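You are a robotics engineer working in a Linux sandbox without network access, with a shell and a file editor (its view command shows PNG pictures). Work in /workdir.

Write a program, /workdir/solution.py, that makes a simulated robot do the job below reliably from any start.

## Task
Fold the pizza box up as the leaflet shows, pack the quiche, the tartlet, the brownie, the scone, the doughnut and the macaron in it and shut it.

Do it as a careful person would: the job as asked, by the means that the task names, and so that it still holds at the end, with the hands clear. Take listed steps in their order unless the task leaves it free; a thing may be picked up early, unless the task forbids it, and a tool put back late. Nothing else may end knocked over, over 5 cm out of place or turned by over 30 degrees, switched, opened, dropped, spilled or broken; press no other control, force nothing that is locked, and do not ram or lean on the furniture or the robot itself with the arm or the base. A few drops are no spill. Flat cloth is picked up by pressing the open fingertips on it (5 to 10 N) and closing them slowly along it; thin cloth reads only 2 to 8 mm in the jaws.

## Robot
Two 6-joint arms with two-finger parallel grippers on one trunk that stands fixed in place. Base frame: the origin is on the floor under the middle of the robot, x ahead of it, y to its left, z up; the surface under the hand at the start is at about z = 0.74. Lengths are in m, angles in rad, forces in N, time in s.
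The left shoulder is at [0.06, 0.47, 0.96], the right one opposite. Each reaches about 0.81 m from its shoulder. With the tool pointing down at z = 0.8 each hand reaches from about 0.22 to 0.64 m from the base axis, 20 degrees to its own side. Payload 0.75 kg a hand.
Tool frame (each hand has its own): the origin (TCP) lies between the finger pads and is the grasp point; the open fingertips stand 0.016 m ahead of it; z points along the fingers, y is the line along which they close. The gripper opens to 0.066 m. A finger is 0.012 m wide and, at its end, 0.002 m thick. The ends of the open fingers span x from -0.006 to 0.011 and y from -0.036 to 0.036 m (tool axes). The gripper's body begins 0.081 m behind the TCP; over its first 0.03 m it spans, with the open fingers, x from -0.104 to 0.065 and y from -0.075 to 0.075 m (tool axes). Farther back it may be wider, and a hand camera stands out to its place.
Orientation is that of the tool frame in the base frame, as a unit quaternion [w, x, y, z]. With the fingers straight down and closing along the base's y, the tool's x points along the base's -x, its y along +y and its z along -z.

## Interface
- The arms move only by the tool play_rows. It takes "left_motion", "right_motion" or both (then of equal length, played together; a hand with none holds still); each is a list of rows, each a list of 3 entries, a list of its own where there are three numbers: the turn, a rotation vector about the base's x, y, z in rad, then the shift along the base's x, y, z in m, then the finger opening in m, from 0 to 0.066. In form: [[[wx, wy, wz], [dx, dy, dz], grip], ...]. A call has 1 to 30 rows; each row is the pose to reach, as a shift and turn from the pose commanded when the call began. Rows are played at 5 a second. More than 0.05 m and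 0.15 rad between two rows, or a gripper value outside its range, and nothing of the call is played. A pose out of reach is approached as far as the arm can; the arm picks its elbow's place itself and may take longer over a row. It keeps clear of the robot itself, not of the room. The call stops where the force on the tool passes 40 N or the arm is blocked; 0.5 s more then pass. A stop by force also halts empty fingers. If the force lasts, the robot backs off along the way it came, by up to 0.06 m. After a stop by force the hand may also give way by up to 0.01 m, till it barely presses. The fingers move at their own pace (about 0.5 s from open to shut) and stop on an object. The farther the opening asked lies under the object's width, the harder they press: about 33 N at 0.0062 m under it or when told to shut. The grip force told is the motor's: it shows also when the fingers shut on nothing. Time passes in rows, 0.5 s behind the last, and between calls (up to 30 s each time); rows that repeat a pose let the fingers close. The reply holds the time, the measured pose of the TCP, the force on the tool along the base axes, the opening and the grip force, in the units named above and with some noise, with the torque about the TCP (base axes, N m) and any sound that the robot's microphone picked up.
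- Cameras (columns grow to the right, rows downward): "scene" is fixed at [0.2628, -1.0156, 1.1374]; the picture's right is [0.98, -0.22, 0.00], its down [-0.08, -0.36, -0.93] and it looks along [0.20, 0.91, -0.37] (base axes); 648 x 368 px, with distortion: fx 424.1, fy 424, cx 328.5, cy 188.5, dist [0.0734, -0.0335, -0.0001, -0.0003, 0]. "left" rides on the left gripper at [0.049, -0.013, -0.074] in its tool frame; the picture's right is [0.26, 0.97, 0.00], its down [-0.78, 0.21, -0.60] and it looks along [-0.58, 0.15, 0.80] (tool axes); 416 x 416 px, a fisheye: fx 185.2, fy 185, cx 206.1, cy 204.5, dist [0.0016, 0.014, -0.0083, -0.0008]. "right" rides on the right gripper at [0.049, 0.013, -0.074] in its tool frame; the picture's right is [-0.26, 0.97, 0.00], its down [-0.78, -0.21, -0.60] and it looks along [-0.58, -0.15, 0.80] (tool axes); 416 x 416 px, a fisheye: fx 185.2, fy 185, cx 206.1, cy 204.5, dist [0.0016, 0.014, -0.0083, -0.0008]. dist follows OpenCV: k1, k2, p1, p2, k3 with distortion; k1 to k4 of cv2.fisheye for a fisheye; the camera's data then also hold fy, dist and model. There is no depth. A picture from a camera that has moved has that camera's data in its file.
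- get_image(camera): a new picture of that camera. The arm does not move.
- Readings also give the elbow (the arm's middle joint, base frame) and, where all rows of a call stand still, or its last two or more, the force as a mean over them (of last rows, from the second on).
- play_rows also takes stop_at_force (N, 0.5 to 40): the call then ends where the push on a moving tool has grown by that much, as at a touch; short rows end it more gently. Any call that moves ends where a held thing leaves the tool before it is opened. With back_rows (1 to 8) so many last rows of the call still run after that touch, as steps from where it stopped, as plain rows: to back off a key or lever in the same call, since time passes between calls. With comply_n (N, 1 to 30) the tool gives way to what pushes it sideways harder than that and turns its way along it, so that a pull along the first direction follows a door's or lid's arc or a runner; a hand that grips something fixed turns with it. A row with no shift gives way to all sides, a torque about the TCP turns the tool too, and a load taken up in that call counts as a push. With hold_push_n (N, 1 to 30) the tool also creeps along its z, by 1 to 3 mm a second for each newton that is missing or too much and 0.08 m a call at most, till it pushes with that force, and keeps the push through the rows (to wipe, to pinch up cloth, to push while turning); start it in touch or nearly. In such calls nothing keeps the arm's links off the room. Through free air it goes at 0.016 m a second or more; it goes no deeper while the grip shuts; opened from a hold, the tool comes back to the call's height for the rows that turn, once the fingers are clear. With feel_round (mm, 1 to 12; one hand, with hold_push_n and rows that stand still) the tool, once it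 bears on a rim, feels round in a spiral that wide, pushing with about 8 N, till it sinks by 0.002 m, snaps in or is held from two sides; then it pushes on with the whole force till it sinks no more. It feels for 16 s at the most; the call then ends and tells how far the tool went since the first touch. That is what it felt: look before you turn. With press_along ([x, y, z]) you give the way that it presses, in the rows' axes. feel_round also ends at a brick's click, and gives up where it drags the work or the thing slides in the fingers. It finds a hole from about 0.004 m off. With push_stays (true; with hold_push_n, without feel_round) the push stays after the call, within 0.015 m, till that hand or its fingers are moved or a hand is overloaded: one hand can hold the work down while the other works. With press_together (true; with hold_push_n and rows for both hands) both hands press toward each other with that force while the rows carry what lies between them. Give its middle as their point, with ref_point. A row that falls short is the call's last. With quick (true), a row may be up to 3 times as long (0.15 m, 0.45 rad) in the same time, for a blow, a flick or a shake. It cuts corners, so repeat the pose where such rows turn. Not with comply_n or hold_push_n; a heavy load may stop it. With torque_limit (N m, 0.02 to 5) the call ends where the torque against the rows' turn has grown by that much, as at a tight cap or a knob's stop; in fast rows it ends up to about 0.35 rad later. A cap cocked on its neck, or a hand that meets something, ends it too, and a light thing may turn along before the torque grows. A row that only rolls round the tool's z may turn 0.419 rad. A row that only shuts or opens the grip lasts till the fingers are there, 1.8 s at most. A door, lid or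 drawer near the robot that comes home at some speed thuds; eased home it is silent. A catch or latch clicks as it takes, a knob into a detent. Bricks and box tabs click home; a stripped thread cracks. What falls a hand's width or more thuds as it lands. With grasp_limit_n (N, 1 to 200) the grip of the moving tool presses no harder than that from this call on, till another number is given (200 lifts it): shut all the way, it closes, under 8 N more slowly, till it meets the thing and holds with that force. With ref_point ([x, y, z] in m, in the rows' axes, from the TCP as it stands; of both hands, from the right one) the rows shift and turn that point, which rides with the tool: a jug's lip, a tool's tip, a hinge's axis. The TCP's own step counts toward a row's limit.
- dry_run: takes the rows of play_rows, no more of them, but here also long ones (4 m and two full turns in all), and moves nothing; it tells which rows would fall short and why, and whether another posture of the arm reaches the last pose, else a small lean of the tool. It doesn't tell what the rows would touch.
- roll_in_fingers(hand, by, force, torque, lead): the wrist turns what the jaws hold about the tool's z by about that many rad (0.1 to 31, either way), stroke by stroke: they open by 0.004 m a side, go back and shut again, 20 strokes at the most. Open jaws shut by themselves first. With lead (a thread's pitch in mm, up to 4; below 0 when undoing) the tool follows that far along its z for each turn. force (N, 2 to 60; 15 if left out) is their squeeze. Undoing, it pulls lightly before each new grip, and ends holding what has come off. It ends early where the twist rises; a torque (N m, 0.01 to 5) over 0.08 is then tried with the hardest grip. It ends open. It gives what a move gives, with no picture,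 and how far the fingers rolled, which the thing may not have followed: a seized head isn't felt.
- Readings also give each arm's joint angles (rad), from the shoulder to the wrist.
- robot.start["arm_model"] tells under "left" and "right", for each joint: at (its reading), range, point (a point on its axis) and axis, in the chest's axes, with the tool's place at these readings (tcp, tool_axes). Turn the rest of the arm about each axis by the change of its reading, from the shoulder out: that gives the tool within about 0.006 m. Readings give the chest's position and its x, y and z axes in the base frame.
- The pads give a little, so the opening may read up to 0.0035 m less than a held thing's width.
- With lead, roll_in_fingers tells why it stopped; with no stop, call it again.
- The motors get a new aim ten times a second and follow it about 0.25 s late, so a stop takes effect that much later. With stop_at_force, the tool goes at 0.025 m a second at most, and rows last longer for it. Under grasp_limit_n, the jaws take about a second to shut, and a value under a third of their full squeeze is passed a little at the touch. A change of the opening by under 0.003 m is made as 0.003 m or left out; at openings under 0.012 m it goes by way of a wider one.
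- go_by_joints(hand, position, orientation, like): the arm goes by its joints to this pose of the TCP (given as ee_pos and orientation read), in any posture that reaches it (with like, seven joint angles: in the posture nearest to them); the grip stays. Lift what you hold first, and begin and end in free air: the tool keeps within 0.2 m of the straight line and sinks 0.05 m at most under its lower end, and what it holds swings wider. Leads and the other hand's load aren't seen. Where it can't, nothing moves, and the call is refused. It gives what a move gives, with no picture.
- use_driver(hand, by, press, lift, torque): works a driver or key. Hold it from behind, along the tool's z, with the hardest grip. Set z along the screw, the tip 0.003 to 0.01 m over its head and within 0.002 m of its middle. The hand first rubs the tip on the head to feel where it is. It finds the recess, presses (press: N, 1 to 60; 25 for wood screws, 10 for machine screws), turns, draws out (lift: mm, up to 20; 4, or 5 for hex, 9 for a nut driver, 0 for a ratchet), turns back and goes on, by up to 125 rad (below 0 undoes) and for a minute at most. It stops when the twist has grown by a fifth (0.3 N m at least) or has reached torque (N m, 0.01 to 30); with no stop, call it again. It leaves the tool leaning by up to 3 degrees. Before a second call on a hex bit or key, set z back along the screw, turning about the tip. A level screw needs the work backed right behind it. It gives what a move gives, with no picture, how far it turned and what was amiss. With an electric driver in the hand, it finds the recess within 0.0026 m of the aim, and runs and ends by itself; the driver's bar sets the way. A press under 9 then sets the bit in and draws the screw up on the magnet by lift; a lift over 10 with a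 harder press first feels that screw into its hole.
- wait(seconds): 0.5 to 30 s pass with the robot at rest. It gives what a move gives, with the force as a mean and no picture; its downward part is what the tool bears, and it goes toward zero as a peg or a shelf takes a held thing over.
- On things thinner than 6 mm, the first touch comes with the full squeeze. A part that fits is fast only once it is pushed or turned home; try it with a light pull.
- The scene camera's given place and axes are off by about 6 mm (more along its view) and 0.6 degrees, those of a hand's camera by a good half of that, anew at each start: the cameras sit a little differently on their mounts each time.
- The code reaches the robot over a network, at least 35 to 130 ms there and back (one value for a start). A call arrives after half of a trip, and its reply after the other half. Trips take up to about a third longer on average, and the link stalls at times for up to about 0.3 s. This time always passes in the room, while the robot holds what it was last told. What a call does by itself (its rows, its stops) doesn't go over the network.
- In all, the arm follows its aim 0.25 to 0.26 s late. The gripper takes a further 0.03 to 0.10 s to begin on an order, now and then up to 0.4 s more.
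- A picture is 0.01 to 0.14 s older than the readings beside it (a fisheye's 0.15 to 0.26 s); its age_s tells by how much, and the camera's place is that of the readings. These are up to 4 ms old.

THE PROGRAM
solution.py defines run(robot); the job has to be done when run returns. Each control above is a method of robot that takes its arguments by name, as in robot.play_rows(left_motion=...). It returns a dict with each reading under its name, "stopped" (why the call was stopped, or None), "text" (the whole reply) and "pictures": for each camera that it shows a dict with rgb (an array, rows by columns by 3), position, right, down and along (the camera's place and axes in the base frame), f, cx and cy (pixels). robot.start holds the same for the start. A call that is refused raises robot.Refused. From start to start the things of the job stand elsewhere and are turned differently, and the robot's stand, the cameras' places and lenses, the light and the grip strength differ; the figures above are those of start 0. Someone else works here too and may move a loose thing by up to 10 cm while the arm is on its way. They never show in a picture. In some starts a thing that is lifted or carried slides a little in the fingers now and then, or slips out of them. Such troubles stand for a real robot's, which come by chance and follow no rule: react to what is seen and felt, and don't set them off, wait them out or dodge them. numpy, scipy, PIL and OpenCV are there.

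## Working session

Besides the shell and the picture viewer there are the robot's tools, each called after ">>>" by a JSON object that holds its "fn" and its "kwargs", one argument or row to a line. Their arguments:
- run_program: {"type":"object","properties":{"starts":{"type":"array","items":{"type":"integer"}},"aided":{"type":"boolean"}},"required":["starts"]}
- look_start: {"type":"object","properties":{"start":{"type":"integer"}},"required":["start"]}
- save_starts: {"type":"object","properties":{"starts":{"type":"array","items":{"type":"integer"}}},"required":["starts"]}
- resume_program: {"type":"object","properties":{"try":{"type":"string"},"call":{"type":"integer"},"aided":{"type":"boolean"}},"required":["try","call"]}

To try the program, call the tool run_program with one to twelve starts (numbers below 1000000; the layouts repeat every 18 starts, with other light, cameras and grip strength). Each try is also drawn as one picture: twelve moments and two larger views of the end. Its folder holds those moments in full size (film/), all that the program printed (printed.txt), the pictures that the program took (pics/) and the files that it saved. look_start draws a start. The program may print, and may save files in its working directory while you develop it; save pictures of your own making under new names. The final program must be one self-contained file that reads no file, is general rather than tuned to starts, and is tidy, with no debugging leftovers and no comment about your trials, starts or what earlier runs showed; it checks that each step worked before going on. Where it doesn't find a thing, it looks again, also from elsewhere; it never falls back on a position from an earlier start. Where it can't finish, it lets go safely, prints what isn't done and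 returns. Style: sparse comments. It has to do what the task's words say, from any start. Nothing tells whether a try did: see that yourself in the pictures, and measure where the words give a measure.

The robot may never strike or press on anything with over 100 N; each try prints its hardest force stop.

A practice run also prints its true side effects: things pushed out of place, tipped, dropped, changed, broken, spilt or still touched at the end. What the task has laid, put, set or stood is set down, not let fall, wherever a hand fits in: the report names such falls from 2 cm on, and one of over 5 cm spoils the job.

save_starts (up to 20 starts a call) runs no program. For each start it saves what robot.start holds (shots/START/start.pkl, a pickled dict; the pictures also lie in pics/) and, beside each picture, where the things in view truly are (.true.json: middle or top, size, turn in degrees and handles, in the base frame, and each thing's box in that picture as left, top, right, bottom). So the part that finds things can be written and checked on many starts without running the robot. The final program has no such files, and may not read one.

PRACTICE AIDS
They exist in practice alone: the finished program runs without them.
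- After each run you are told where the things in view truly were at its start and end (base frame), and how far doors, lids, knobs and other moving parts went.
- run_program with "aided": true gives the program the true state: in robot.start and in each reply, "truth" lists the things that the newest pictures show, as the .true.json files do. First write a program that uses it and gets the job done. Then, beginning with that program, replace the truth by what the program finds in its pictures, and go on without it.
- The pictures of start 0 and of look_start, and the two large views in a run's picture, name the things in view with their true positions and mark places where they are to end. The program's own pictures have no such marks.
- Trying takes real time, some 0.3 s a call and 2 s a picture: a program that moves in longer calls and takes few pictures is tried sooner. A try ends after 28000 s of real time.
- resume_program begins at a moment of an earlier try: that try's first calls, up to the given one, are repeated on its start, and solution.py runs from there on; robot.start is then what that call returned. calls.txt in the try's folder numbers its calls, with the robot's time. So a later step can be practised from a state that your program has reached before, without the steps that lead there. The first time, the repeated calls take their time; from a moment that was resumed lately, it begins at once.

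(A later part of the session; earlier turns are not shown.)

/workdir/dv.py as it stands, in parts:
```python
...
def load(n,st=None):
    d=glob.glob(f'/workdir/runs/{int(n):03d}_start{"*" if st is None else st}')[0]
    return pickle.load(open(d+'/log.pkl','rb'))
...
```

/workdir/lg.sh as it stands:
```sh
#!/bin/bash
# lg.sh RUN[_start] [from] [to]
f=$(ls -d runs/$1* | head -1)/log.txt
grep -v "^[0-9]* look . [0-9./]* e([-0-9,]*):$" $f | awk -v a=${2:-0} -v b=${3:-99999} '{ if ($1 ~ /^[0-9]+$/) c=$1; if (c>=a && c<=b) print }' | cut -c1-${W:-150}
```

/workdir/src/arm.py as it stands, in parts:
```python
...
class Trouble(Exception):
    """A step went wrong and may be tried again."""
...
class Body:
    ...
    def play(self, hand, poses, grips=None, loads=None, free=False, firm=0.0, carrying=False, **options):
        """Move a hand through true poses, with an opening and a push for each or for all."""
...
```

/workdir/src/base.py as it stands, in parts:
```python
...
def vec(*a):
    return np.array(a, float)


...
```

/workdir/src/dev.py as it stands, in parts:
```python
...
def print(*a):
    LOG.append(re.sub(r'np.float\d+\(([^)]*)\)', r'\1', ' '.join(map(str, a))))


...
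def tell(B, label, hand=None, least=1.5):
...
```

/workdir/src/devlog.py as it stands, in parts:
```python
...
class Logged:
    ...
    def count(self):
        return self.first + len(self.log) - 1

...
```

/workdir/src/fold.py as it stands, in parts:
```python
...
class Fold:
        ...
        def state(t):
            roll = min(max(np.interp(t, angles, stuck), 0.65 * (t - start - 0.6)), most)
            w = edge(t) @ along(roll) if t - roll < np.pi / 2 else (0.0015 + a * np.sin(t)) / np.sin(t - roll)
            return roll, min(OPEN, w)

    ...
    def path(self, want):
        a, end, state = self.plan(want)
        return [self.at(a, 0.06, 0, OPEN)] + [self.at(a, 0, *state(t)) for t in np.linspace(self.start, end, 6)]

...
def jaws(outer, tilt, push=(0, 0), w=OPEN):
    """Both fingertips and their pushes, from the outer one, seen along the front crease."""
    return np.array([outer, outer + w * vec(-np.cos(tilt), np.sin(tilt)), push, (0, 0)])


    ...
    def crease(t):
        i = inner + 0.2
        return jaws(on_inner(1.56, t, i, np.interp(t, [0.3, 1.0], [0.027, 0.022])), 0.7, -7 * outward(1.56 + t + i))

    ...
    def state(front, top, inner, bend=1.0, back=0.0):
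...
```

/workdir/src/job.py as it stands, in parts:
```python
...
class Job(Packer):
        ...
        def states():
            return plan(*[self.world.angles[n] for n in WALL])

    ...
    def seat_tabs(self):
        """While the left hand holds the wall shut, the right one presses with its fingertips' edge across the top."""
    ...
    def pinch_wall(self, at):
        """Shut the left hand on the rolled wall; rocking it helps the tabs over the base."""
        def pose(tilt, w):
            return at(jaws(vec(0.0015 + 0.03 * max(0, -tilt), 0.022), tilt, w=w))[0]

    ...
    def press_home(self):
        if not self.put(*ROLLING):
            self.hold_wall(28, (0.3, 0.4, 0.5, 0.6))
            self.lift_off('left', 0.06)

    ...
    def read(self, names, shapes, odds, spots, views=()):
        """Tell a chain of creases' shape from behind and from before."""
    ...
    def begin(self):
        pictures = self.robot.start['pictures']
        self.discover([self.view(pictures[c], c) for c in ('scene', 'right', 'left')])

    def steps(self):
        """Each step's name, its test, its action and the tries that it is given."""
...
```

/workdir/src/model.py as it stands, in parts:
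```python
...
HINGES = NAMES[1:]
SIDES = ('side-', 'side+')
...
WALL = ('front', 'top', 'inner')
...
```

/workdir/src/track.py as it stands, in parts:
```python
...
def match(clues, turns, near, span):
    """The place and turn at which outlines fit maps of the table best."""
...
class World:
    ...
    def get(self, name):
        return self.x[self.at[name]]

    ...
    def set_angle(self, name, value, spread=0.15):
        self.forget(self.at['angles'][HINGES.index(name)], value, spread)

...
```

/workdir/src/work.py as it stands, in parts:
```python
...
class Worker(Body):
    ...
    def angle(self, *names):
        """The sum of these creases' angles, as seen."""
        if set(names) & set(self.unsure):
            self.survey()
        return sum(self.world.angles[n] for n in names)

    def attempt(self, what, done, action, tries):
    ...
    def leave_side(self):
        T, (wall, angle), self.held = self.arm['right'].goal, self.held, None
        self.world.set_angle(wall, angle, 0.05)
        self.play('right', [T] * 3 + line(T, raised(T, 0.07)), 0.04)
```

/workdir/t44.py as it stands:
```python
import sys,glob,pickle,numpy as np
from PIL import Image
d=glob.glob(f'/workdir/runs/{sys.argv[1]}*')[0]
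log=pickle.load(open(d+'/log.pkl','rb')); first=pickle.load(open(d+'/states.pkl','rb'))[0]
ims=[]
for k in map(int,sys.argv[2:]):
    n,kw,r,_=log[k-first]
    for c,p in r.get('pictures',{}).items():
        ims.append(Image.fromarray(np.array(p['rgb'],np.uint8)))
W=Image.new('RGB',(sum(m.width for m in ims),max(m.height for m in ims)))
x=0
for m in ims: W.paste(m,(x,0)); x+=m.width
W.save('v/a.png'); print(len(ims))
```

```bash
cd /workdir && cat t37.py; python3 t37.py 101_start2:364:412 | cut -c1-200; for r in 101_start3 101_start7 097_start0 097_start14; do echo $r; W=170 ./lg.sh $r 0 900 | grep -E "closed|rock|light|drag|home|on wall.*r\(" | head -14; done; cat src/model.py | head -60
```

```text
import sys, pickle, glob, numpy as np
def go(run, a, b):
    d = glob.glob(f'runs/{run}*')[0]
    log = pickle.load(open(d + '/log.pkl', 'rb'))
    first = pickle.load(open(d + '/states.pkl', 'rb'))[0]
    last = None
    out = []
    for i, (name, kw, r, _) in enumerate(log):
        if not a <= i + first <= b: continue
        t = {k['name']: k for k in r.get('truth', [])}
        v = [t.get('pizza box ' + n, {}).get('now') for n in ('front wall', 'wall top', 'inner wall', 'left side', 'right side', 'left front ear', 'right front ear')]
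        if v[1] is None: continue
        if last is None or any(x is not None and y is not None and abs(x - y) > 2 for x, y in zip(v[:3], last[:3])):
            out.append(f'{i + first}: ' + '/'.join('-' if x is None else f'{x:.0f}' for x in v[:3]) + ' s' + ','.join('-' if x is None else f'{x:.0f}' for x in v[3:]))
            last = v
    print(run, ' | '.join(out))
for k in sys.argv[1:]:
    run, a, b = k.split(':')
    go(run, int(a), int(b))
101_start2 364: 50/51/2 s-,88,89,89 | 367: 56/51/2 s-,88,89,89 | 368: 66/51/2 s-,88,89,89 | 369: 76/55/2 s-,88,89,89 | 370: 85/58/2 s-,88,91,89 | 371: 91/58/4 s-,88,99,90 | 372: 91/71/5 s-,88,99,95 | 
101_start3
404 closed: fe+=90 fe-=90 top=70 inner=110 back=2 box(371,-150,746,-10,t2) l(-2,-5,3) w9 g21 F(1,-5,1)
405 light: l(-2,-4,1) w9 g10 F(2,-6,-1)
413 on wall: r(1,0,-1) w0 g25 F(-2,-2,11)
415 drag 18: top=80 inner=100 box(370,-144,742,-10,t0) l(-0,1,-2) w9 g23 F(-1,1,12) r(-1,-0,-2) w0 g26 F(1,1,16) <heard: click, click>
417 home: top=90 inner=89 l(-4,4,-11) w31 g0 F(1,-3,-1) r(-1,-1,-3) w0 g26 F(2,1,25)
101_start7
385 closed: fe+=90 fe-=90 top=71 inner=109 back=2 box(388,-142,747,-8,t3) l(-5,-5,4) w9 g15 F(0,-2,-1)
386 light: l(-4,-3,1) w9 g14 F(2,-6,-1)
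396 on wall: r(2,0,-2) w0 g25 F(1,0,13)
398 drag 18: top=82 inner=98 box(386,-140,742,-10,t0) l(-1,2,-5) w9 g14 F(-0,1,8) r(-1,-0,-4) w0 g25 F(-0,0,16) <heard: click, click>
400 home: top=90 inner=89 l(-0,0,-4) w30 g0 F(-2,3,0) r(-1,-0,-5) w0 g25 F(2,2,24)
097_start0
376 closed: fe+=90 fe-=90 top=71 inner=109 back=0 l(-5,-6,0) w9 g15 F(2,-6,-1)
377 light: l(-6,-4,-1) w9 g14 F(2,-6,-1)
386 on wall: r(-0,0,0) w0 g26 F(2,-0,12)
388 drag 18: top=82 inner=98 box(387,-125,741,-9,t0) l(-1,3,-3) w9 g14 F(2,-0,10) r(-3,-0,-2) w0 g26 F(1,1,17) <heard: click, click>
390 home: top=90 inner=89 l(-4,3,-9) w30 g0 F(1,-2,-0) r(-3,-1,-3) w0 g26 F(2,2,25)
097_start14
382 closed: top=75 inner=93 l(-5,-6,3) w16 g20 F(1,-6,1)
383 rock -0.06: top=70 inner=111 l(-2,-1,3) w9 g32 F(1,-4,2)
384 light: l(-3,-3,2) w9 g13 F(2,-6,1)
392 on wall: r(-0,2,1) w0 g26 F(1,1,14)
394 drag 18: top=89 inner=92 l(0,-1,3) w9 g13 F(-1,3,18) r(-1,0,-1) w0 g26 F(4,3,15) <heard: click, click>
396 home: inner=89 l(-4,5,-14) w30 g0 F(-0,1,-1) r(-1,0,-1) w0 g26 F(5,4,22)


# The box's own frame: x toward its left side, y toward its front, z up from the middle of the card.
TABLE, CARD = 0.74, 0.003


def make_panels():
    def mirrored(points):
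        return points + [(-x, y) for x, y in points[::-1]]

    panels = {'base': (None, (0, 0), (1, 0), mirrored([(.0965, -.1015), (.0965, .1015)]))}
    for name, parent, at, way, half in [
            ('front', 'base', .1015, 1, [(.098, .1015), (.098, .1515)]),
            ('top', 'front', .1515, 1, [(.094, .1515), (.094, .1585)]),
            ('inner', 'top', .1585, 1, [(.0935, .1585), (.091, .2058)]),
            ('back', 'base', -.1015, -1, [(.097, -.1515), (.097, -.1015)]),
            ('lid', 'back', -.1515, -1, [(.092, -.345), (.092, -.1515)]),
            ('flap', 'lid', -.345, -1, [(.075, -.3866), (.0874, -.345)])]:
        panels[name] = (parent, (0, at), (0, way), mirrored(half))
    for s, tag in ((1, '+'), (-1, '-')):
        for name, parent, at, way, shape in [
                ('side', 'base', (.0965, 0), (1, 0), [(.0965, -.098), (.1461, -.098), (.1461, .098), (.0965, .098)]),
                ('front ear', 'side' + tag, (.12, .098), (0, 1),
                 [(.0998, .098), (.1461, .098), (.1461, .1325), (.1349, .1575), (.0998, .1575)]),
                ('back ear', 'side' + tag, (.12, -.098), (0, -1),
                 [(.0995, -.1551), (.1344, -.1551), (.1443, -.1351), (.1443, -.098), (.0995, -.098)]),
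                ('wing', 'lid', (.092, -.25), (1, 0),
                 [(.092, -.3384), (.1338, -.3217), (.1338, -.2024), (.1162, -.172), (.1, -.1587), (.092, -.155)])]:
            panels[name + tag] = (parent, (s * at[0], at[1]), (s * way[0], way[1]), [(s * x, y) for x, y in shape[::s]])
    return panels


PANELS = make_panels()
NAMES = list(PANELS)
HINGES = NAMES[1:]
SIDES = ('side-', 'side+')
EARS = ('back ear-', 'back ear+', 'front ear+', 'front ear-')
WALL = ('front', 'top', 'inner')
LID = ('back', 'lid', 'flap')
CUT, HOLE, FOLD = range(3)


def lineage(name):
    return [] if name == 'base' else lineage(PANELS[name][0]) + [name]


def make_marks():
    """Points along every edge and crease: panel, kind, hinge, place, outward direction."""
    marks = []

    def add(name, kind, hinge, a, b):
        a, b = vec(*a, 0), vec(*b, 0)
        n = max(1, int(np.linalg.norm(b - a) / 0.005))
        for t in (np.arange(n) + 0.5) / n:
            marks.append((NAMES.index(name), kind, hinge, a + t * (b - a), np.cross(unit(b - a), EZ)))

    for name, (_, _, _, shape) in PANELS.items():
        near = [n for n in HINGES if n == name or PANELS[n][0] == name]
        for a, b in zip(shape, shape[1:] + shape[:1]):
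            on = [n for n in near if all(abs(np.dot(np.subtract(p, PANELS[n][1]), PANELS[n][2])) < 1e-4 for p in (a, b))]
```

```bash
cd /workdir && python3 - <<'E'
import pickle,numpy as np
log=pickle.load(open('/workdir/runs/101_start2/log.pkl','rb'))
for k in range(372,424):
    n,kw,r,_=log[k]
    t={x['name']:x for x in r.get('truth',[])}
    g=lambda n:t.get('pizza box '+n,{}).get('now')
    print(k,n[:5],[g(n) for n in ('front wall','wall top','inner wall','left front ear','right front ear','left side','right side')],t.get('pizza box',{}).get('centre'),t.get('pizza box',{}).get('tilt'),r.get('left_grip_width'),r.get('left_finger_force'),list(r.get('pictures',{})))
E
python3 t44.py 101_start2 399 417 421
```

```text
372 play_ [90.7, 71.3, 5.0, 98.9, 94.7, None, 88.0] [0.372, -0.131, 0.745] 2 0.0431 0.1 []
373 play_ [90.6, 76.6, 5.6, 98.4, 94.1, None, 88.1] [0.372, -0.131, 0.745] 2 0.0431 0.3 []
374 play_ [90.7, 82.9, 7.9, 98.4, 94.1, None, 88.5] [0.372, -0.131, 0.745] 2 0.043 0.0 []
375 play_ [90.6, 87.4, 8.0, 98.3, 92.3, None, 89.0] [0.372, -0.131, 0.746] 2 0.04 0.1 []
376 play_ [90.5, 93.0, 10.6, 97.4, 92.1, None, 89.7] [0.372, -0.131, 0.746] 2 0.0378 1.8 []
377 play_ [90.6, 95.7, 15.7, 96.5, 91.9, None, 90.0] [0.372, -0.132, 0.746] 3 0.0357 1.7 []
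378 play_ [90.5, 95.6, 23.2, 95.3, 91.8, None, 90.1] [0.372, -0.132, 0.746] 3 0.0337 7.0 []
379 play_ [90.6, 98.2, 36.5, 92.9, 91.5, None, 90.2] [0.372, -0.132, 0.746] 3 0.0281 5.8 []
380 play_ [90.4, 96.9, 53.0, 91.8, 91.1, None, 90.1] [0.373, -0.132, 0.746] 3 0.0266 1.9 []
381 play_ [90.5, 97.6, 53.5, 91.6, 90.9, None, 90.1] [0.373, -0.132, 0.746] 3 0.0267 2.9 []
382 play_ [89.7, 95.9, 62.6, 90.1, 89.7, None, 89.9] [0.372, -0.129, 0.747] 2 0.0211 20.7 []
383 play_ [88.8, 93.7, 66.8, 89.5, 89.5, None, 89.6] [0.373, -0.133, 0.746] 2 0.019 22.0 []
384 play_ [88.8, 93.1, 67.6, 89.5, 89.5, None, 89.5] [0.373, -0.133, 0.746] 2 0.0181 19.5 []
385 play_ [88.8, 92.9, 67.9, 89.5, 89.5, None, 89.5] [0.373, -0.133, 0.746] 2 0.0174 17.5 []
386 play_ [88.8, 92.8, 68.1, 89.5, 89.5, None, 89.5] [0.373, -0.133, 0.746] 2 0.0169 16.8 []
387 play_ [88.7, 92.3, 59.1, 90.1, 89.5, None, 89.4] [0.373, -0.132, 0.746] 2 0.0265 0.8 []
388 play_ [90.0, 86.3, 75.7, 91.2, 89.6, None, 89.2] [0.372, -0.131, 0.746] 2 0.0185 18.8 []
389 play_ [88.7, 84.6, 80.2, 89.6, 89.5, None, 89.0] [0.373, -0.133, 0.745] 2 0.0167 15.4 []
390 play_ [89.1, 80.8, 85.5, 90.0, 89.5, None, 89.0] [0.373, -0.133, 0.745] 2 0.0147 22.8 []
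391 play_ [89.2, 72.8, 99.3, 89.6, 89.6, None, 89.1] [0.373, -0.134, 0.745] 2 0.0116 22.4 []
392 play_ [89.6, 69.8, 106.7, 89.7, 89.6, None, 89.1] [0.373, -0.133, 0.745] 2 0.0099 18.3 []
393 play_ [89.7, 69.9, 107.0, 89.8, 89.6, None, 89.0] [0.373, -0.132, 0.745] 2 0.0101 11.7 []
394 play_ [89.7, 69.8, 107.2, 89.8, 89.6, None, 88.3] [0.373, -0.131, 0.742] 0 0.0098 11.3 []
395 play_ [89.7, 69.8, 107.3, 89.8, 89.6, 88.3, 88.3] [0.373, -0.131, 0.742] 0 0.0098 11.9 []
396 go_by [89.7, 69.8, 107.5, 89.8, 89.6, 88.3, 88.3] [0.373, -0.131, 0.742] 0 0.0097 11.2 []
397 play_ [89.8, 69.8, 107.5, 89.8, 89.6, 88.3, 88.3] [0.373, -0.131, 0.742] 0 0.0097 10.9 []
398 play_ [89.8, 69.8, 107.6, 89.8, 89.6, 88.3, 88.3] [0.373, -0.131, 0.742] 0 0.0097 11.3 []
399 get_i [89.8, 69.8, 107.6, 89.8, 89.6, 88.3, 88.3] [0.373, -0.131, 0.742] 0 None None ['right']
400 play_ [89.8, 69.8, 107.7, 89.8, 89.6, 88.3, 88.3] [0.373, -0.131, 0.742] 0 0.0097 10.7 []
401 play_ [89.8, 69.8, 107.7, 89.9, 89.6, 88.3, 88.3] [0.373, -0.131, 0.742] 0 0.0097 11.0 []
402 play_ [89.8, 69.9, 107.7, 89.9, 89.6, 88.3, 88.3] [0.373, -0.131, 0.741] 0 0.0097 10.3 []
403 play_ [89.8, 70.0, 107.7, 89.9, 89.6, 88.3, 88.3] [0.373, -0.131, 0.741] 0 0.0098 11.3 []
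404 play_ [89.8, 70.0, 107.8, 89.9, 89.6, 88.3, 88.3] [0.373, -0.131, 0.741] 0 0.0097 10.7 []
405 play_ [89.8, 70.0, 107.8, 89.9, 89.6, 88.3, 88.3] [0.372, -0.13, 0.741] 0 0.0098 11.3 []
406 play_ [89.8, 70.0, 107.9, 89.9, 89.6, 88.3, 88.3] [0.372, -0.13, 0.741] 0 0.0098 11.3 []
407 play_ [89.8, 70.0, 107.9, 89.9, 89.6, 88.3, 88.3] [0.371, -0.129, 0.741] 0 0.0106 3.9 []
408 play_ [89.7, 70.3, 107.6, 89.8, 89.6, 88.3, 88.3] [0.371, -0.129, 0.742] 0 0.0305 0.1 []
409 play_ [89.8, 70.3, 107.5, 89.9, 89.6, 88.3, 88.3] [0.371, -0.129, 0.741] 0 0.0305 0.2 []
410 play_ [89.7, 70.1, 107.6, 89.8, 89.6, 88.3, 88.3] [0.371, -0.129, 0.741] 0 0.0305 0.1 []
411 play_ [89.7, 70.1, 107.6, 89.8, 89.6, 88.3, 88.3] [0.371, -0.129, 0.741] 0 0.0305 0.0 []
412 go_by [89.7, 70.1, 107.6, 89.8, 89.6, 88.3, 88.3] [0.371, -0.129, 0.741] 0 0.0305 0.0 []
413 play_ [89.7, 70.1, 107.6, 89.8, 89.6, 88.3, 88.3] [0.371, -0.129, 0.741] 0 0.0305 0.1 []
414 play_ [89.7, 70.0, 107.6, 89.8, 89.6, 88.3, 88.3] [0.37, -0.132, 0.741] 0 0.0493 0.1 []
415 play_ [89.7, 70.0, 107.6, 89.8, 89.6, None, 88.3] [0.37, -0.132, 0.741] 0 0.0493 0.1 []
416 go_by [89.7, 70.0, 107.6, 89.8, 89.6, 88.3, 88.3] [0.37, -0.132, 0.741] 0 0.0493 0.1 []
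417 play_ [89.7, 70.0, 107.6, 89.8, 89.6, 88.3, 88.3] [0.37, -0.132, 0.741] 0 0.0493 0.0 []
418 get_i [89.7, 70.0, 107.6, 89.8, 89.6, 88.3, 88.3] [0.37, -0.132, 0.741] 0 None None ['right']
419 go_by [89.7, 70.0, 107.6, 89.8, 89.6, 88.3, 88.3] [0.37, -0.132, 0.741] 0 0.0493 0.1 []
420 play_ [89.7, 70.0, 107.6, 89.8, 89.6, 88.3, 88.3] [0.37, -0.132, 0.741] 0 0.0659 0.1 []
421 get_i [89.7, 70.0, 107.6, 89.8, 89.6, 88.3, 88.3] [0.37, -0.132, 0.741] 0 None None ['left']
422 go_by [89.7, 70.0, 107.6, 89.8, 89.6, 88.3, 88.3] [0.37, -0.132, 0.741] 0 0.0659 0.1 []
423 play_ [89.7, 70.0, 107.6, 89.8, 89.6, 88.3, 88.3] [0.37, -0.132, 0.741] 0 0.0659 0.2 []
2
```

View /workdir/v/a.png

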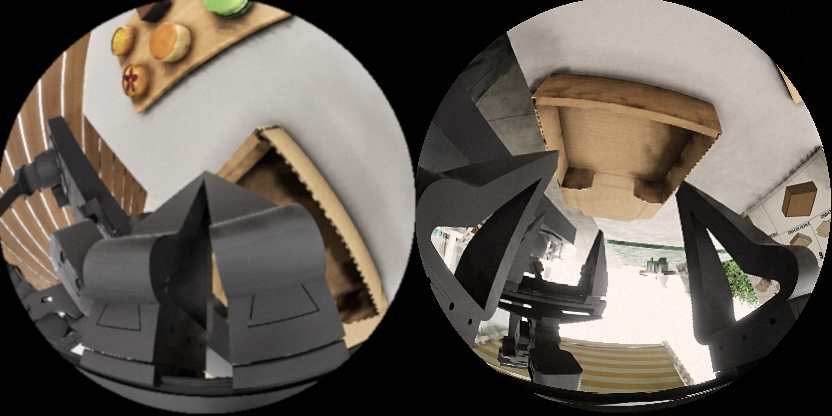

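```bash
cd /workdir && cat > t45.py <<'E'
import pickle,glob,sys,re,os
for d in sorted(sum([glob.glob(f'/workdir/runs/{k}*') for k in sys.argv[1:]],[])):
    if not os.path.exists(d+'/log.txt'): continue
    txt=open(d+'/log.txt').read().splitlines()
    ks=[(int(l.split()[0]),l.split(':')[0].split(' ',1)[1],'click' in l and l.count('click')) for l in txt if re.match(r'\d+ (closed|rock|light|drag|home|lever)',l)]
    if not ks: continue
    log=pickle.load(open(d+'/log.pkl','rb')); first=pickle.load(open(d+'/states.pkl','rb'))[0]
    out=[]
    for k,name,c in ks:
        r=log[k-first][2]; t={x['name']:x for x in r.get('truth',[])}
        a=[t.get('pizza box '+n,{}).get('now',0) for n in ('front wall','wall top','inner wall')]
        out.append(f"{name[:2]}{name[4:] if name[0]=='r' else ''} w{r['left_grip_width']*1e3:.1f}g{r['left_finger_force']:.0f} {sum(a):.0f}"+('*'*c if c else ''))
    print(os.path.basename(d),'|'.join(out[-8:]))
E
python3 t45.py 09 101
```

```text
090_start2 cl w9.7g15 270|li w8.7g12 270|dr w9.0g13 270**|ho w30.0g0 269
091_start0 dr w9.2g18 270|cl w19.6g33 221|ro -0.06 w8.8g33 254|li w9.2g14 255|dr w8.7g11 266|dr w8.7g12 267|dr w8.7g11 270|ho w29.9g1 260
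092_start14 cl w9.4g16 270|li w8.6g15 270|dr w8.6g13 270**|ho w29.9g0 270
093_start0 cl w10.9g16 270|li w8.7g22 270|dr w8.3g21 270|dr w8.3g22 270|dr w8.3g22 270|ho w8.3g21 270
094_start0 cl w15.6g22 258|ro -0.06 w8.3g28 270|li w8.7g14 270|dr w8.8g13 271**|ho w29.9g0 270
096_start1 cl w9.0g15 270|li w8.7g14 270|dr w8.7g13 270**|ho w29.9g0 270
096_start5 cl w9.6g9 270|li w8.6g11 270|dr w8.8g12 270**|ho w29.8g0 270
096_start6 cl w10.5g10 268|li w8.4g18 270|dr w8.7g18 270**|ho w29.7g0 270
096_start9 cl w9.2g17 270|li w8.5g15 270|dr w8.7g16 270**|ho w29.7g0 270
097_start0 cl w9.2g15 270|li w8.7g14 270|dr w8.8g14 270**|ho w29.8g0 270
097_start1 cl w15.7g20 259|ro -0.06 w8.7g26 270|li w8.7g13 270|dr w8.7g14 270**|ho w29.9g0 270
097_start14 cl w15.8g20 259|ro -0.06 w8.6g32 270|li w8.6g13 270|dr w9.0g13 271**|ho w29.9g0 270
097_start8 cl w18.3g27 252|ro -0.06 w11.6g22 264|ro 0 w8.4g31 270|li w8.7g14 270|dr w8.7g14 270**|ho w29.9g0 269
101_start2 ro 0 w14.7g23 255|ro 0.06 w11.6g22 261|ro 0.12 w9.9g18 266|li w10.1g12 267|dr w9.8g11 268|dr w9.8g11 268|dr w10.6g4 268|ho w30.5g0 268
101_start3 cl w8.8g21 270|li w8.8g10 270|dr w8.6g23 270**|ho w30.6g0 270
101_start7 cl w9.0g15 270|li w8.6g14 270|dr w8.6g14 270**|ho w29.8g0 270
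```

```bash
cd /workdir && python3 - <<'E'
import sys; sys.path.insert(0,'/workdir'); from ed import sub
sub('job', '''            for tilt in (-0.06, 0, 0.06, 0.12):
                if arm.width > 0.0112:
                    self.play('left', [pose(tilt, arm.width)] * 3, 0.0)
                    tell(self, f'rock {tilt}', 'left')  #dev
            if 0.006 < arm.width < 0.012:
                self.play('left', [pose(0, arm.width)] * 4, 0.0, grasp_limit_n=12)
                tell(self, 'light', 'left')  #dev
                return
        raise Trouble('the inner wall does not close')
''', '''            for tilt in (-0.06, 0, 0.06, 0.12, 0.18, 0.24):
                if arm.width > 0.0093:
                    self.play('left', [pose(tilt, arm.width)] * 3, 0.0)
                    tell(self, f'rock {tilt}', 'left')  #dev
            if 0.006 < arm.width <= 0.0093:
                break
        if not 0.006 < arm.width < 0.012:
            raise Trouble('the inner wall does not close')
        self.play('left', [pose(0, arm.width)] * 4, 0.0, grasp_limit_n=12)
        tell(self, 'light', 'left')  #dev
''')
sub('job', '''        if self.angle('front') > 1.4:
            self.press_home()
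''', '''        self.touch_ups['front'] += self.angle('front') > 1.4
        if self.angle('front') > 1.4 and self.touch_ups['front'] % 2 == 0:
            self.press_home()
''')
sub('job', "self.touch_ups = dict.fromkeys(SIDES, 0)", "self.touch_ups = dict.fromkeys(HINGES, 0)")
sub('fold', '''    states = [state(front0, top0, inner0, 0, 0.015)]
    states.insert(0, states[0] + [(0, 0.05), (0, 0.05), (0, 0), (0, 0)])
''', '''    if front0 > 1.4:
        return [jaws(vec(0.011, z), 0.05, w=0.03) for z in (0.08, 0.024)]
    states = [state(front0, top0, inner0, 0, 0.015)]
    states.insert(0, states[0] + [(0, 0.05), (0, 0.05), (0, 0), (0, 0)])
''')
sub('devlog', "    vars(B).setdefault('touch_ups', dict.fromkeys(SIDES, 3))", "    B.touch_ups = dict.fromkeys(HINGES, 0) | vars(B).get('touch_ups', {})")
E
cat > src/x6.py <<'E'


def job(robot):
    B = begin(robot, Job)
    print('LEFT', B.attempt(*[s for s in B.steps() if 'front wall' in s[0]][0][:3], 3))
E
./mk.py x6 101_start2@421 101_start2@343
```

```text
/workdir/runs/101_start2 421 ['clock']
/workdir/runs/101_start2 343 ['clock']
```

>>> {"fn": "resume_program", "kwargs": {
  "try": "101_start2",
  "call": 421,
  "aided": true
}}

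```text
start 2: the program ran to its end; ended at 865 s after 137 calls; force stops 0; side effects: none; picture: runs/104_start2/film.png
truly, at the start (base frame, m): pizza box middle [0.435, -0.269, 0.741], turned 176.0 degrees; quiche middle [0.49, 0.216, 0.759], turned -126.0 degrees; pizza box inside top [0.434, -0.27, 0.743], turned 176.0 degrees; tartlet middle [0.442, 0.15, 0.759], turned -126.0 degrees; brownie middle [0.557, 0.168, 0.76], turned -126.0 degrees; scone middle [0.509, 0.101, 0.763], turned -126.0 degrees; doughnut middle [0.623, 0.119, 0.761], turned -126.0 degrees; macaron middle [0.575, 0.053, 0.761], turned -126.0 degrees; pizza box right front ear middle [0.322, -0.133, 0.741], turned to -0.0 degrees (shut 90.0, open 0.0); pizza box front wall middle [0.443, -0.142, 0.741], turned to -0.0 degrees (shut 90.0, open 0.0); pizza box wall top middle [0.445, -0.114, 0.741], turned to -0.0 degrees (shut 90.0, open 0.0); pastry board middle [0.533, 0.134, 0.745], turned -126.0 degrees; pizza box inner wall middle [0.447, -0.086, 0.741], turned to 0.0 degrees (shut 90.0, open 0.0); pizza box right side middle [0.313, -0.26, 0.741], turned to 0.0 degrees (shut 90.0, open 0.0); pizza box left front ear middle [0.564, -0.15, 0.741], turned to -0.0 degrees (shut 90.0, open 0.0); pizza box right back ear middle [0.305, -0.386, 0.741], turned to 0.0 degrees (shut 90.0, open 0.0)
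truly, at the end (base frame, m): pizza box middle [0.364, -0.127, 0.742], turned 170.0 degrees; quiche middle [0.49, 0.216, 0.759], turned -126.0 degrees; pizza box inside top [0.363, -0.129, 0.743], turned 170.0 degrees; tartlet middle [0.442, 0.15, 0.759], turned -126.0 degrees; brownie middle [0.557, 0.168, 0.76], turned -126.0 degrees; scone middle [0.509, 0.101, 0.763], turned -126.0 degrees; doughnut middle [0.623, 0.119, 0.761], turned -126.0 degrees; macaron middle [0.575, 0.053, 0.761], turned -126.0 degrees; pizza box inner wall middle [0.382, -0.02, 0.796], turned to 63.1 degrees (shut 90.0, open 0.0); pizza box wall top middle [0.386, 0.003, 0.784], turned to 44.0 degrees (shut 90.0, open 0.0); pizza box front wall middle [0.383, -0.012, 0.761], turned to 52.1 degrees (shut 90.0, open 0.0); pizza box right side middle [0.265, -0.11, 0.767], turned to 82.5 degrees (shut 90.0, open 0.0); pizza box left front ear middle [0.451, -0.042, 0.771], turned to 89.9 degrees (shut 90.0, open 0.0); pizza box right front ear middle [0.311, -0.018, 0.77], turned to 89.6 degrees (shut 90.0, open 0.0); pizza box right back ear middle [0.276, -0.212, 0.77], turned to 89.8 degrees (shut 90.0, open 0.0); pizza box left side middle [0.463, -0.144, 0.766], turned to 81.5 degrees (shut 90.0, open 0.0)
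truly, parts that move: pizza box right front ear turns from 90 (shut) to 0 (open) degrees: -0 at the start, -10 to 172 on the way, 89.6 at the end; pizza box front wall turns from 90 (shut) to 0 (open) degrees: -0 at the start, -1.2 to 91.3 on the way, 52.1 at the end; pizza box wall top turns from 90 (shut) to 0 (open) degrees: -0 at the start, -0.2 to 98.2 on the way, 44 at the end; pizza box inner wall turns from 90 (shut) to 0 (open) degrees: 0 at the start, 0 to 107.9 on the way, 63.1 at the end; pizza box right side turns from 90 (shut) to 0 (open) degrees: 0 at the start, 0 to 139.4 on the way, 82.5 at the end; pizza box left front ear turns from 90 (shut) to 0 (open) degrees: -0 at the start, -4.3 to 172 on the way, 89.9 at the end; pizza box right back ear turns from 90 (shut) to 0 (open) degrees: 0 at the start, -10 to 172 on the way, 89.8 at the end; pizza box back wall turns from 90 (shut) to 0 (open) degrees: -0 at the start, -2.7 to 1 on the way, -0.2 at the end
558 calls, cpu 30
  shapes (150, 53.0, 64.0, 41.0) (133, 52.0, 55.0, 47.0)
locking the front wall: the card does not give way
  shapes (135, 53.0, 64.0, 33.0) (135, 52.0, 56.0, 45.0)
LEFT False
```

>>> {"fn": "resume_program", "kwargs": {
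  "try": "101_start2",
  "call": 343,
  "aided": true
}}

```text
start 2: the program ran to its end; ended at 644 s after 69 calls; force stops 0; side effects: none; picture: runs/105_start2/film.png
truly, at the start (base frame, m): pizza box middle [0.435, -0.269, 0.741], turned 176.0 degrees; quiche middle [0.49, 0.216, 0.759], turned -126.0 degrees; pizza box inside top [0.434, -0.27, 0.743], turned 176.0 degrees; tartlet middle [0.442, 0.15, 0.759], turned -126.0 degrees; brownie middle [0.557, 0.168, 0.76], turned -126.0 degrees; scone middle [0.509, 0.101, 0.763], turned -126.0 degrees; doughnut middle [0.623, 0.119, 0.761], turned -126.0 degrees; macaron middle [0.575, 0.053, 0.761], turned -126.0 degrees; pizza box right front ear middle [0.322, -0.133, 0.741], turned to -0.0 degrees (shut 90.0, open 0.0); pizza box front wall middle [0.443, -0.142, 0.741], turned to -0.0 degrees (shut 90.0, open 0.0); pizza box wall top middle [0.445, -0.114, 0.741], turned to -0.0 degrees (shut 90.0, open 0.0); pastry board middle [0.533, 0.134, 0.745], turned -126.0 degrees; pizza box inner wall middle [0.447, -0.086, 0.741], turned to 0.0 degrees (shut 90.0, open 0.0); pizza box right side middle [0.313, -0.26, 0.741], turned to 0.0 degrees (shut 90.0, open 0.0); pizza box left front ear middle [0.564, -0.15, 0.741], turned to -0.0 degrees (shut 90.0, open 0.0); pizza box right back ear middle [0.305, -0.386, 0.741], turned to 0.0 degrees (shut 90.0, open 0.0)
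truly, at the end (base frame, m): pizza box middle [0.379, -0.132, 0.742], turned 170.0 degrees; quiche middle [0.49, 0.216, 0.759], turned -126.0 degrees; pizza box inside top [0.379, -0.134, 0.743], turned 170.0 degrees; tartlet middle [0.442, 0.15, 0.759], turned -126.0 degrees; brownie middle [0.557, 0.168, 0.76], turned -126.0 degrees; scone middle [0.509, 0.101, 0.763], turned -126.0 degrees; doughnut middle [0.623, 0.119, 0.761], turned -126.0 degrees; macaron middle [0.575, 0.053, 0.761], turned -126.0 degrees; pizza box wall top middle [0.397, -0.035, 0.792], turned to 89.9 degrees (shut 90.0, open 0.0); pizza box front wall middle [0.397, -0.032, 0.767], turned to 89.4 degrees (shut 90.0, open 0.0); pizza box inner wall middle [0.396, -0.039, 0.767], turned to 89.2 degrees (shut 90.0, open 0.0); pizza box left side middle [0.474, -0.15, 0.767], turned to 89.3 degrees (shut 90.0, open 0.0); pizza box left front ear middle [0.463, -0.048, 0.767], turned to 89.6 degrees (shut 90.0, open 0.0); pizza box left back ear middle [0.429, -0.242, 0.767], turned to 88.9 degrees (shut 90.0, open 0.0); pizza box right side middle [0.284, -0.115, 0.767], turned to 89.3 degrees (shut 90.0, open 0.0); pizza box right back ear middle [0.294, -0.217, 0.767], turned to 90.0 degrees (shut 90.0, open 0.0)
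truly, parts that move: pizza box right front ear turns from 90 (shut) to 0 (open) degrees: -0 at the start, -10 to 172 on the way, 89.6 at the end; pizza box front wall turns from 90 (shut) to 0 (open) degrees: -0 at the start, -1.2 to 91.3 on the way, 89.4 at the end; pizza box wall top turns from 90 (shut) to 0 (open) degrees: -0 at the start, -0.2 to 97.1 on the way, 89.9 at the end; pizza box inner wall turns from 90 (shut) to 0 (open) degrees: 0 at the start, 0 to 109.4 on the way, 89.2 at the end; pizza box right side turns from 90 (shut) to 0 (open) degrees: 0 at the start, 0 to 139.4 on the way, 89.3 at the end; pizza box left front ear turns from 90 (shut) to 0 (open) degrees: -0 at the start, -4.3 to 172 on the way, 89.6 at the end; pizza box right back ear turns from 90 (shut) to 0 (open) degrees: 0 at the start, -10 to 172 on the way, 90 at the end; pizza box back wall turns from 90 (shut) to 0 (open) degrees: -0 at the start, -1.8 to 1.1 on the way, 0.4 at the end
412 calls, cpu 13
  shapes (150, 50.0, 50.0, 4.0) (149, 49.0, 43.0, 13.0)
  shapes (188, 86.0, 81.0, 100.0) (125, -11.0, -8.0, -1.0)
LEFT True
```

```bash
cd /workdir && for r in 104 105; do W=150 ./lg.sh $r | grep -v "chose\| step " | head -50; done; python3 t45.py 104 105
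```

```text
  shapes (159, 91.0, 83.0, 100.0) (103, 71.0, 62.0, 41.0)
429 look l 0.86/314 e(8,0,-1) [fe+~85 !] [top~83 !] [inner~100 !]: s+=88 s-=88 fe+=90 fe-=90 be+=89 front=90 top=70 inner=108 box(370,-132,741,-10,t0)
429 == locking the front wall:
436 look r 0.73/130 e(8,-2,-0) [top~82 !] [inner~100 !]: be-=90
442 look l 0.90/117 e(6,0,-1) [top~82 !] [inner~100 !]: box(369,-131,744,-10,t1)
446 closed: l(-2,-4,-3) w12 g4 F(0,-4,1)
447 rock -0.06: l(-1,-2,-3) w12 g3 F(1,-4,0)
448 rock 0: l(-1,-1,-3) w11 g8 F(1,-4,-0)
449 rock 0.06: l(-1,-1,-3) w11 g9 F(1,-4,0)
450 rock 0.12: l(-2,-2,-3) w11 g10 F(1,-4,0)
451 rock 0.18: l(-2,-2,-4) w12 g6 F(1,-4,0)
452 rock 0.24: inner=104 box(368,-128,745,-9,t1) l(-3,-2,-3) w14 g6 F(1,-5,-3)
454 closed: top=77 inner=92 l(-1,-5,-1) w18 g3 F(1,-4,-0)
455 rock -0.06: l(1,-0,-1) w17 g4 F(1,-3,-0)
456 rock 0: l(1,0,-1) w16 g6 F(2,-3,-0)
457 rock 0.06: l(1,-0,-1) w16 g5 F(1,-3,0)
458 rock 0.12: l(1,-0,-2) w15 g4 F(2,-3,0)
459 rock 0.18: l(1,-1,-1) w15 g5 F(1,-3,-0)
460 rock 0.24: l(0,-1,-1) w16 g6 F(2,-3,-0)
462 closed: l(-0,-4,0) w18 g4 F(0,-4,-2)
463 rock -0.06: l(2,-0,0) w16 g5 F(1,-3,-0)
464 rock 0: l(2,0,-1) w16 g3 F(1,-3,0)
465 rock 0.06: l(2,0,-1) w15 g6 F(1,-3,-0)
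466 rock 0.12: l(1,-0,-1) w15 g6 F(1,-3,-1)
467 rock 0.18: l(1,-1,-1) w15 g6 F(2,-4,-1)
468 rock 0.24: l(1,-1,-1) w15 g6 F(1,-3,-1)
locking the front wall: the inner wall does not close
476 look l 0.84/243 e(3,2,-1) [front~57 lead 12] [top~72 !] [inner~99 !]: s-=84 fe+=86 front=53 top=53 inner=61 box(368,-127,742,-9,t0)
  shapes (154, 53.0, 67.0, 46.0) (127, 52.0, 61.0, 37.0)
482 look l 0.87/251 e(4,-2,-1) [top~67 !] [inner~46 !]: s+=85
482 == locking the front wall:
489 look r 0.72/113 e(6,-3,-1) [inner~47 !]:
495 look l 0.88/193 e(6,-1,-1) [top~66 !] [inner~47 !]: s-=89
locking the front wall: the card does not give way
515 look l 0.83/275 e(2,4,1) [s-~88 !] [front~57 lead 12] [top~63 !] [inner~49 !]: s-=82 fe+=90 fe-=90 front=52 top=44 inner=63
  shapes (150, 53.0, 64.0, 41.0) (133, 52.0, 55.0, 47.0)
521 look l 0.86/252 e(3,-2,-0) [top~64 !] [inner~41 !]: s+=82
521 == locking the front wall:
528 look r 0.74/112 e(4,-2,-0) [inner~41 !]:
534 look l 0.88/212 e(5,-0,-1) [top~60 !] [inner~44 !]: s-=89 box(365,-124,744,-9,t1)
locking the front wall: the card does not give way
552 look l 0.86/232 e(3,0,0) [front~54 lead 13] [top~58 !] [inner~47 !]: s-=82 fe+=90 front=52 top=44 inner=63
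  shapes (135, 53.0, 64.0, 33.0) (135, 52.0, 56.0, 45.0)
558 look l 0.86/253 e(4,-2,-1) [top~64 !] [inner~33 !]:
LEFT False
  shapes (150, 50.0, 50.0, 4.0) (149, 49.0, 43.0, 13.0)
349 look l 0.79/247 e(7,-2,-1): s+=82 s-=82 fe+=89 fe-=89 be+=89 front=51 top=51 box(374,-183,741,-9,t0)
349 == locking the front wall:
354 look r 0.84/90 e(6,-2,-1): be-=90
358 put at [ 0.38 -0.14 -0.15]: box(374,-136,741,-9,t0) r(1,1,-0) w40 g0 F(-0,-1,-0)
370 look l 0.93/229 e(7,-3,-1): s-=89 box(377,-136,744,-9,t1)
386 closed: fe+=90 fe-=90 front=89 top=78 inner=91 back=1 box(378,-136,747,-10,t2) l(-5,-7,2) w17 g16 F(2,-8,0)
387 rock -0.06: top=71 inner=109 box(379,-139,746,-10,t2) l(-1,-1,2) w8 g20 F(1,-3,0)
388 light: l(-3,-3,-0) w9 g12 F(2,-6,-1)
394 look r 0.91/115 e(6,-2,-1) [s+~81 !] [s-~82 !]: s+=88 box(382,-134,746,-9,t1)
396 on wall: top=74 inner=106 r(0,0,0) w0 g18 F(2,0,12)
398 drag 18: top=83 inner=97 box(379,-132,742,-10,t0) l(-1,3,-3) w9 g12 F(1,0,10) r(-3,0,-2) w0 g18 F(-0,1,16)
400 home: front=90 top=90 inner=89 l(-3,1,-3) w30 g0 F(0,-1,-1) r(-2,-1,-3) w0 g18 F(3,2,24)
  shapes (188, 86.0, 81.0, 100.0) (125, -11.0, -8.0, -1.0)
412 look l 0.88/299 e(7,-3,-1) [s+~84 !] [top~81 !] [inner~100 !]:
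LEFT True
104_start2 ro 0.24 w15.5g6 258|cl w17.8g4 258|ro -0.06 w16.2g5 258|ro 0 w15.7g3 258|ro 0.06 w14.8g6 258|ro 0.12 w14.8g6 258|ro 0.18 w14.7g6 258|ro 0.24 w15.0g6 258
105_start2 cl w16.7g16 258|ro -0.06 w8.5g20 270|li w8.7g12 270|dr w8.8g12 270|ho w29.8g0 270
```

```bash
cd /workdir && W=150 ./lg.sh 104 468 515; grep -n "" runs/104*/log.txt | sed -n '/495 look/,/515 look/p' | cut -c1-150; cat lg.sh
```

```text
468 rock 0.24: l(1,-1,-1) w15 g6 F(1,-3,-1)
locking the front wall: the inner wall does not close
476 look l 0.84/243 e(3,2,-1) [front~57 lead 12] [top~72 !] [inner~99 !]: s-=84 fe+=86 front=53 top=53 inner=61 box(368,-127,742,-9,t0)
  shapes (154, 53.0, 67.0, 46.0) (127, 52.0, 61.0, 37.0)
482 look l 0.87/251 e(4,-2,-1) [top~67 !] [inner~46 !]: s+=85
482 == locking the front wall:
  chose left 1 -0.0 cost 0.69 strain 0.69
  chose right side- -0.06 1 0.15 cost 0.50 strain 0.00
489 look r 0.72/113 e(6,-3,-1) [inner~47 !]:
495 look l 0.88/193 e(6,-1,-1) [top~66 !] [inner~47 !]: s-=89
499 step (w38): l(2,-0,2) w38 g0 F(-2,2,2)
500 step (w38): fe+=94 front=64 top=52 l(3,-2,3) w38 g0 F(-1,4,2)
501 step (w37): fe+=104 front=72 l(2,-2,4) w36 g2 F(-0,3,3)
502 step (w36): fe+=115 front=80 l(2,-2,5) w36 g1 F(0,3,6)
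503 step (w34): fe+=118 front=84 l(2,-1,9) w36 g1 F(-3,8,14)
504 step (w38): l(1,-2,5) w36 g2 F(2,-2,8)
505 step (w35): front=86 top=49 l(3,-2,10) w36 g2 F(-5,10,22)
506 step (w31): fe+=120 front=89 top=37 inner=73 l(3,-5,15) w34 g7 F(-5,9,24)
507 step (w27): fe-=108 front=91 top=23 inner=88 l(3,-8,18) w33 g13 F(-4,10,30)
locking the front wall: the card does not give way
515 look l 0.83/275 e(2,4,1) [s-~88 !] [front~57 lead 12] [top~63 !] [inner~49 !]: s-=82 fe+=90 fe-=90 front=52 top=44 inner=63
  shapes (150, 53.0, 64.0, 41.0) (133, 52.0, 55.0, 47.0)
37:495 look l 0.88/193 e(6,-1,-1) [top~66 !] [inner~47 !]: s-=89
38:499 step (w38): l(2,-0,2) w38 g0 F(-2,2,2)
39:500 step (w38): fe+=94 front=64 top=52 l(3,-2,3) w38 g0 F(-1,4,2)
40:501 step (w37): fe+=104 front=72 l(2,-2,4) w36 g2 F(-0,3,3)
41:502 step (w36): fe+=115 front=80 l(2,-2,5) w36 g1 F(0,3,6)
42:503 step (w34): fe+=118 front=84 l(2,-1,9) w36 g1 F(-3,8,14)
43:504 step (w38): l(1,-2,5) w36 g2 F(2,-2,8)
44:505 step (w35): front=86 top=49 l(3,-2,10) w36 g2 F(-5,10,22)
45:506 step (w31): fe+=120 front=89 top=37 inner=73 l(3,-5,15) w34 g7 F(-5,9,24)
46:507 step (w27): fe-=108 front=91 top=23 inner=88 l(3,-8,18) w33 g13 F(-4,10,30)
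47:locking the front wall: the card does not give way
48:515 look l 0.83/275 e(2,4,1) [s-~88 !] [front~57 lead 12] [top~63 !] [inner~49 !]: s-=82 fe+=90 fe-=90 front=52 top=44 inner=63
#!/bin/bash
# lg.sh RUN[_start] [from] [to]
f=$(ls -d runs/$1* | head -1)/log.txt
grep -v "^[0-9]* look . [0-9./]* e([-0-9,]*):$" $f | awk -v a=${2:-0} -v b=${3:-99999} '{ if ($1 ~ /^[0-9]+$/) c=$1; if (c>=a && c<=b) print }' | cut -c1-${W:-150}
```

```bash
cd /workdir && python3 - <<'E'
import sys; sys.path.insert(0,'/workdir'); from ed import sub
sub('job', "for tilt in (0.05, -0.03, -0.12, -0.12)], 0.026, firm=0.3)", "for tilt in (0.05, -0.03, -0.12, -0.12)], 0.026, firm=0.3, grasp_limit_n=200)")
E
grep -n "chose" runs/101_start2/log.txt | sed -n 1,200p | tail -16 | head -8; grep -n -B3 "^364 look" runs/101_start2/log.txt | cut -c1-100
cat > src/x6.py <<'E'


def job(robot):
    B = begin(robot, Job)
    if robot.count == 380:
        B.held = 'side-', 1.43
        B.pinch_wall(partial(straddle, B.world.crease('front', -0.06), 1, 0.0))
        B.unsure = {}
        for name, angle, spread in zip(WALL, (1.55, 1.3, 1.85), (0.04, 0.2, 0.2)):
            B.world.set_angle(name, angle, spread)
        B.leave_side()
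        B.seat_tabs()
        return
    print('LEFT', B.attempt(*[s for s in B.steps() if 'front wall' in s[0]][0][:3], 1))
E
./mk.py x6 101_start2@421 101_start2@380
```

```text
153:  chose left [0.05 0.19] 0.4 cost 0.63 strain 0.48
164:  chose right side- 0 -1 0.0 cost 0.00 strain 0.00
168:  chose left 1 -0.1 cost 0.20 strain 0.10
169:  chose right side- -0.06 1 0.0 cost 0.28 strain 0.00
191:  chose right side- 0 -1 0.0 cost 0.00 strain 0.00
195:  chose left 1 -0.1 cost 0.84 strain 0.74
196:  chose right side- -0.06 1 0.15 cost 0.59 strain 0.00
224:  chose right 1 0.6 0.3 cost 1.12 strain 0.21
195-  chose left 1 -0.1 cost 0.84 strain 0.74
196-  chose right side- -0.06 1 0.15 cost 0.59 strain 0.00
197-358 look r 0.73/123 e(1,-3,0):
198:364 look l 0.88/237 e(6,-6,-1): s-=88 box(372,-129,746,-8,t1)
/workdir/runs/101_start2 421 ['clock']
/workdir/runs/101_start2 380 ['clock']
```

```bash
cd /workdir && sed -i "s/-0.06), 1, 0.0))/-0.06), 1, -0.1))/" src/x6.py && ./mk.py x6 101_start2@421 101_start2@380
```

```text
/workdir/runs/101_start2 421 ['clock']
/workdir/runs/101_start2 380 ['clock']
```

>>> {"fn": "resume_program", "kwargs": {
  "try": "101_start2",
  "call": 421,
  "aided": true
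}}

```text
start 2: the program ran to its end; ended at 728 s after 47 calls; force stops 0; side effects: none; picture: runs/106_start2/film.png
truly, at the start (base frame, m): pizza box middle [0.435, -0.269, 0.741], turned 176.0 degrees; quiche middle [0.49, 0.216, 0.759], turned -126.0 degrees; pizza box inside top [0.434, -0.27, 0.743], turned 176.0 degrees; tartlet middle [0.442, 0.15, 0.759], turned -126.0 degrees; brownie middle [0.557, 0.168, 0.76], turned -126.0 degrees; scone middle [0.509, 0.101, 0.763], turned -126.0 degrees; doughnut middle [0.623, 0.119, 0.761], turned -126.0 degrees; macaron middle [0.575, 0.053, 0.761], turned -126.0 degrees; pizza box right front ear middle [0.322, -0.133, 0.741], turned to -0.0 degrees (shut 90.0, open 0.0); pizza box front wall middle [0.443, -0.142, 0.741], turned to -0.0 degrees (shut 90.0, open 0.0); pizza box wall top middle [0.445, -0.114, 0.741], turned to -0.0 degrees (shut 90.0, open 0.0); pastry board middle [0.533, 0.134, 0.745], turned -126.0 degrees; pizza box inner wall middle [0.447, -0.086, 0.741], turned to 0.0 degrees (shut 90.0, open 0.0); pizza box right side middle [0.313, -0.26, 0.741], turned to 0.0 degrees (shut 90.0, open 0.0); pizza box left front ear middle [0.564, -0.15, 0.741], turned to -0.0 degrees (shut 90.0, open 0.0); pizza box right back ear middle [0.305, -0.386, 0.741], turned to 0.0 degrees (shut 90.0, open 0.0)
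truly, at the end (base frame, m): pizza box middle [0.368, -0.127, 0.742], turned 170.0 degrees; quiche middle [0.49, 0.216, 0.759], turned -126.0 degrees; pizza box inside top [0.368, -0.129, 0.743], turned 170.0 degrees; tartlet middle [0.442, 0.15, 0.759], turned -126.0 degrees; brownie middle [0.557, 0.168, 0.76], turned -126.0 degrees; scone middle [0.509, 0.101, 0.763], turned -126.0 degrees; doughnut middle [0.623, 0.119, 0.761], turned -126.0 degrees; macaron middle [0.575, 0.053, 0.761], turned -126.0 degrees; pizza box wall top middle [0.385, -0.03, 0.792], turned to 90.2 degrees (shut 90.0, open 0.0); pizza box front wall middle [0.386, -0.027, 0.767], turned to 89.4 degrees (shut 90.0, open 0.0); pizza box inner wall middle [0.385, -0.034, 0.767], turned to 89.0 degrees (shut 90.0, open 0.0); pizza box left side middle [0.464, -0.144, 0.767], turned to 89.3 degrees (shut 90.0, open 0.0); pizza box left front ear middle [0.452, -0.042, 0.767], turned to 89.6 degrees (shut 90.0, open 0.0); pizza box left back ear middle [0.419, -0.236, 0.767], turned to 88.9 degrees (shut 90.0, open 0.0); pizza box right side middle [0.273, -0.111, 0.767], turned to 89.3 degrees (shut 90.0, open 0.0); pizza box right back ear middle [0.284, -0.212, 0.767], turned to 89.9 degrees (shut 90.0, open 0.0)
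truly, parts that move: pizza box right front ear turns from 90 (shut) to 0 (open) degrees: -0 at the start, -0 to 89.7 on the way, 89.6 at the end; pizza box front wall turns from 90 (shut) to 0 (open) degrees: -0 at the start, -0 to 90.5 on the way, 89.4 at the end; pizza box wall top turns from 90 (shut) to 0 (open) degrees: -0 at the start, -0 to 90.2 on the way, 90.2 at the end; pizza box inner wall turns from 90 (shut) to 0 (open) degrees: 0 at the start, 0 to 109.9 on the way, 89 at the end; pizza box right side turns from 90 (shut) to 0 (open) degrees: 0 at the start, 0 to 89.3 on the way, 89.3 at the end; pizza box left front ear turns from 90 (shut) to 0 (open) degrees: -0 at the start, -0 to 89.8 on the way, 89.6 at the end; pizza box right back ear turns from 90 (shut) to 0 (open) degrees: 0 at the start, 0 to 89.9 on the way, 89.9 at the end; pizza box left side turns from 90 (shut) to 0 (open) degrees: 88.3 at the start, 88.3 to 89.3 on the way, 89.3 at the end
468 calls, cpu 11
  shapes (161, 91.0, 83.0, 100.0) (90, 71.0, 30.0, 2.0)
  shapes (183, 86.0, 81.0, 100.0) (119, -10.0, -8.0, -1.0)
LEFT True
```

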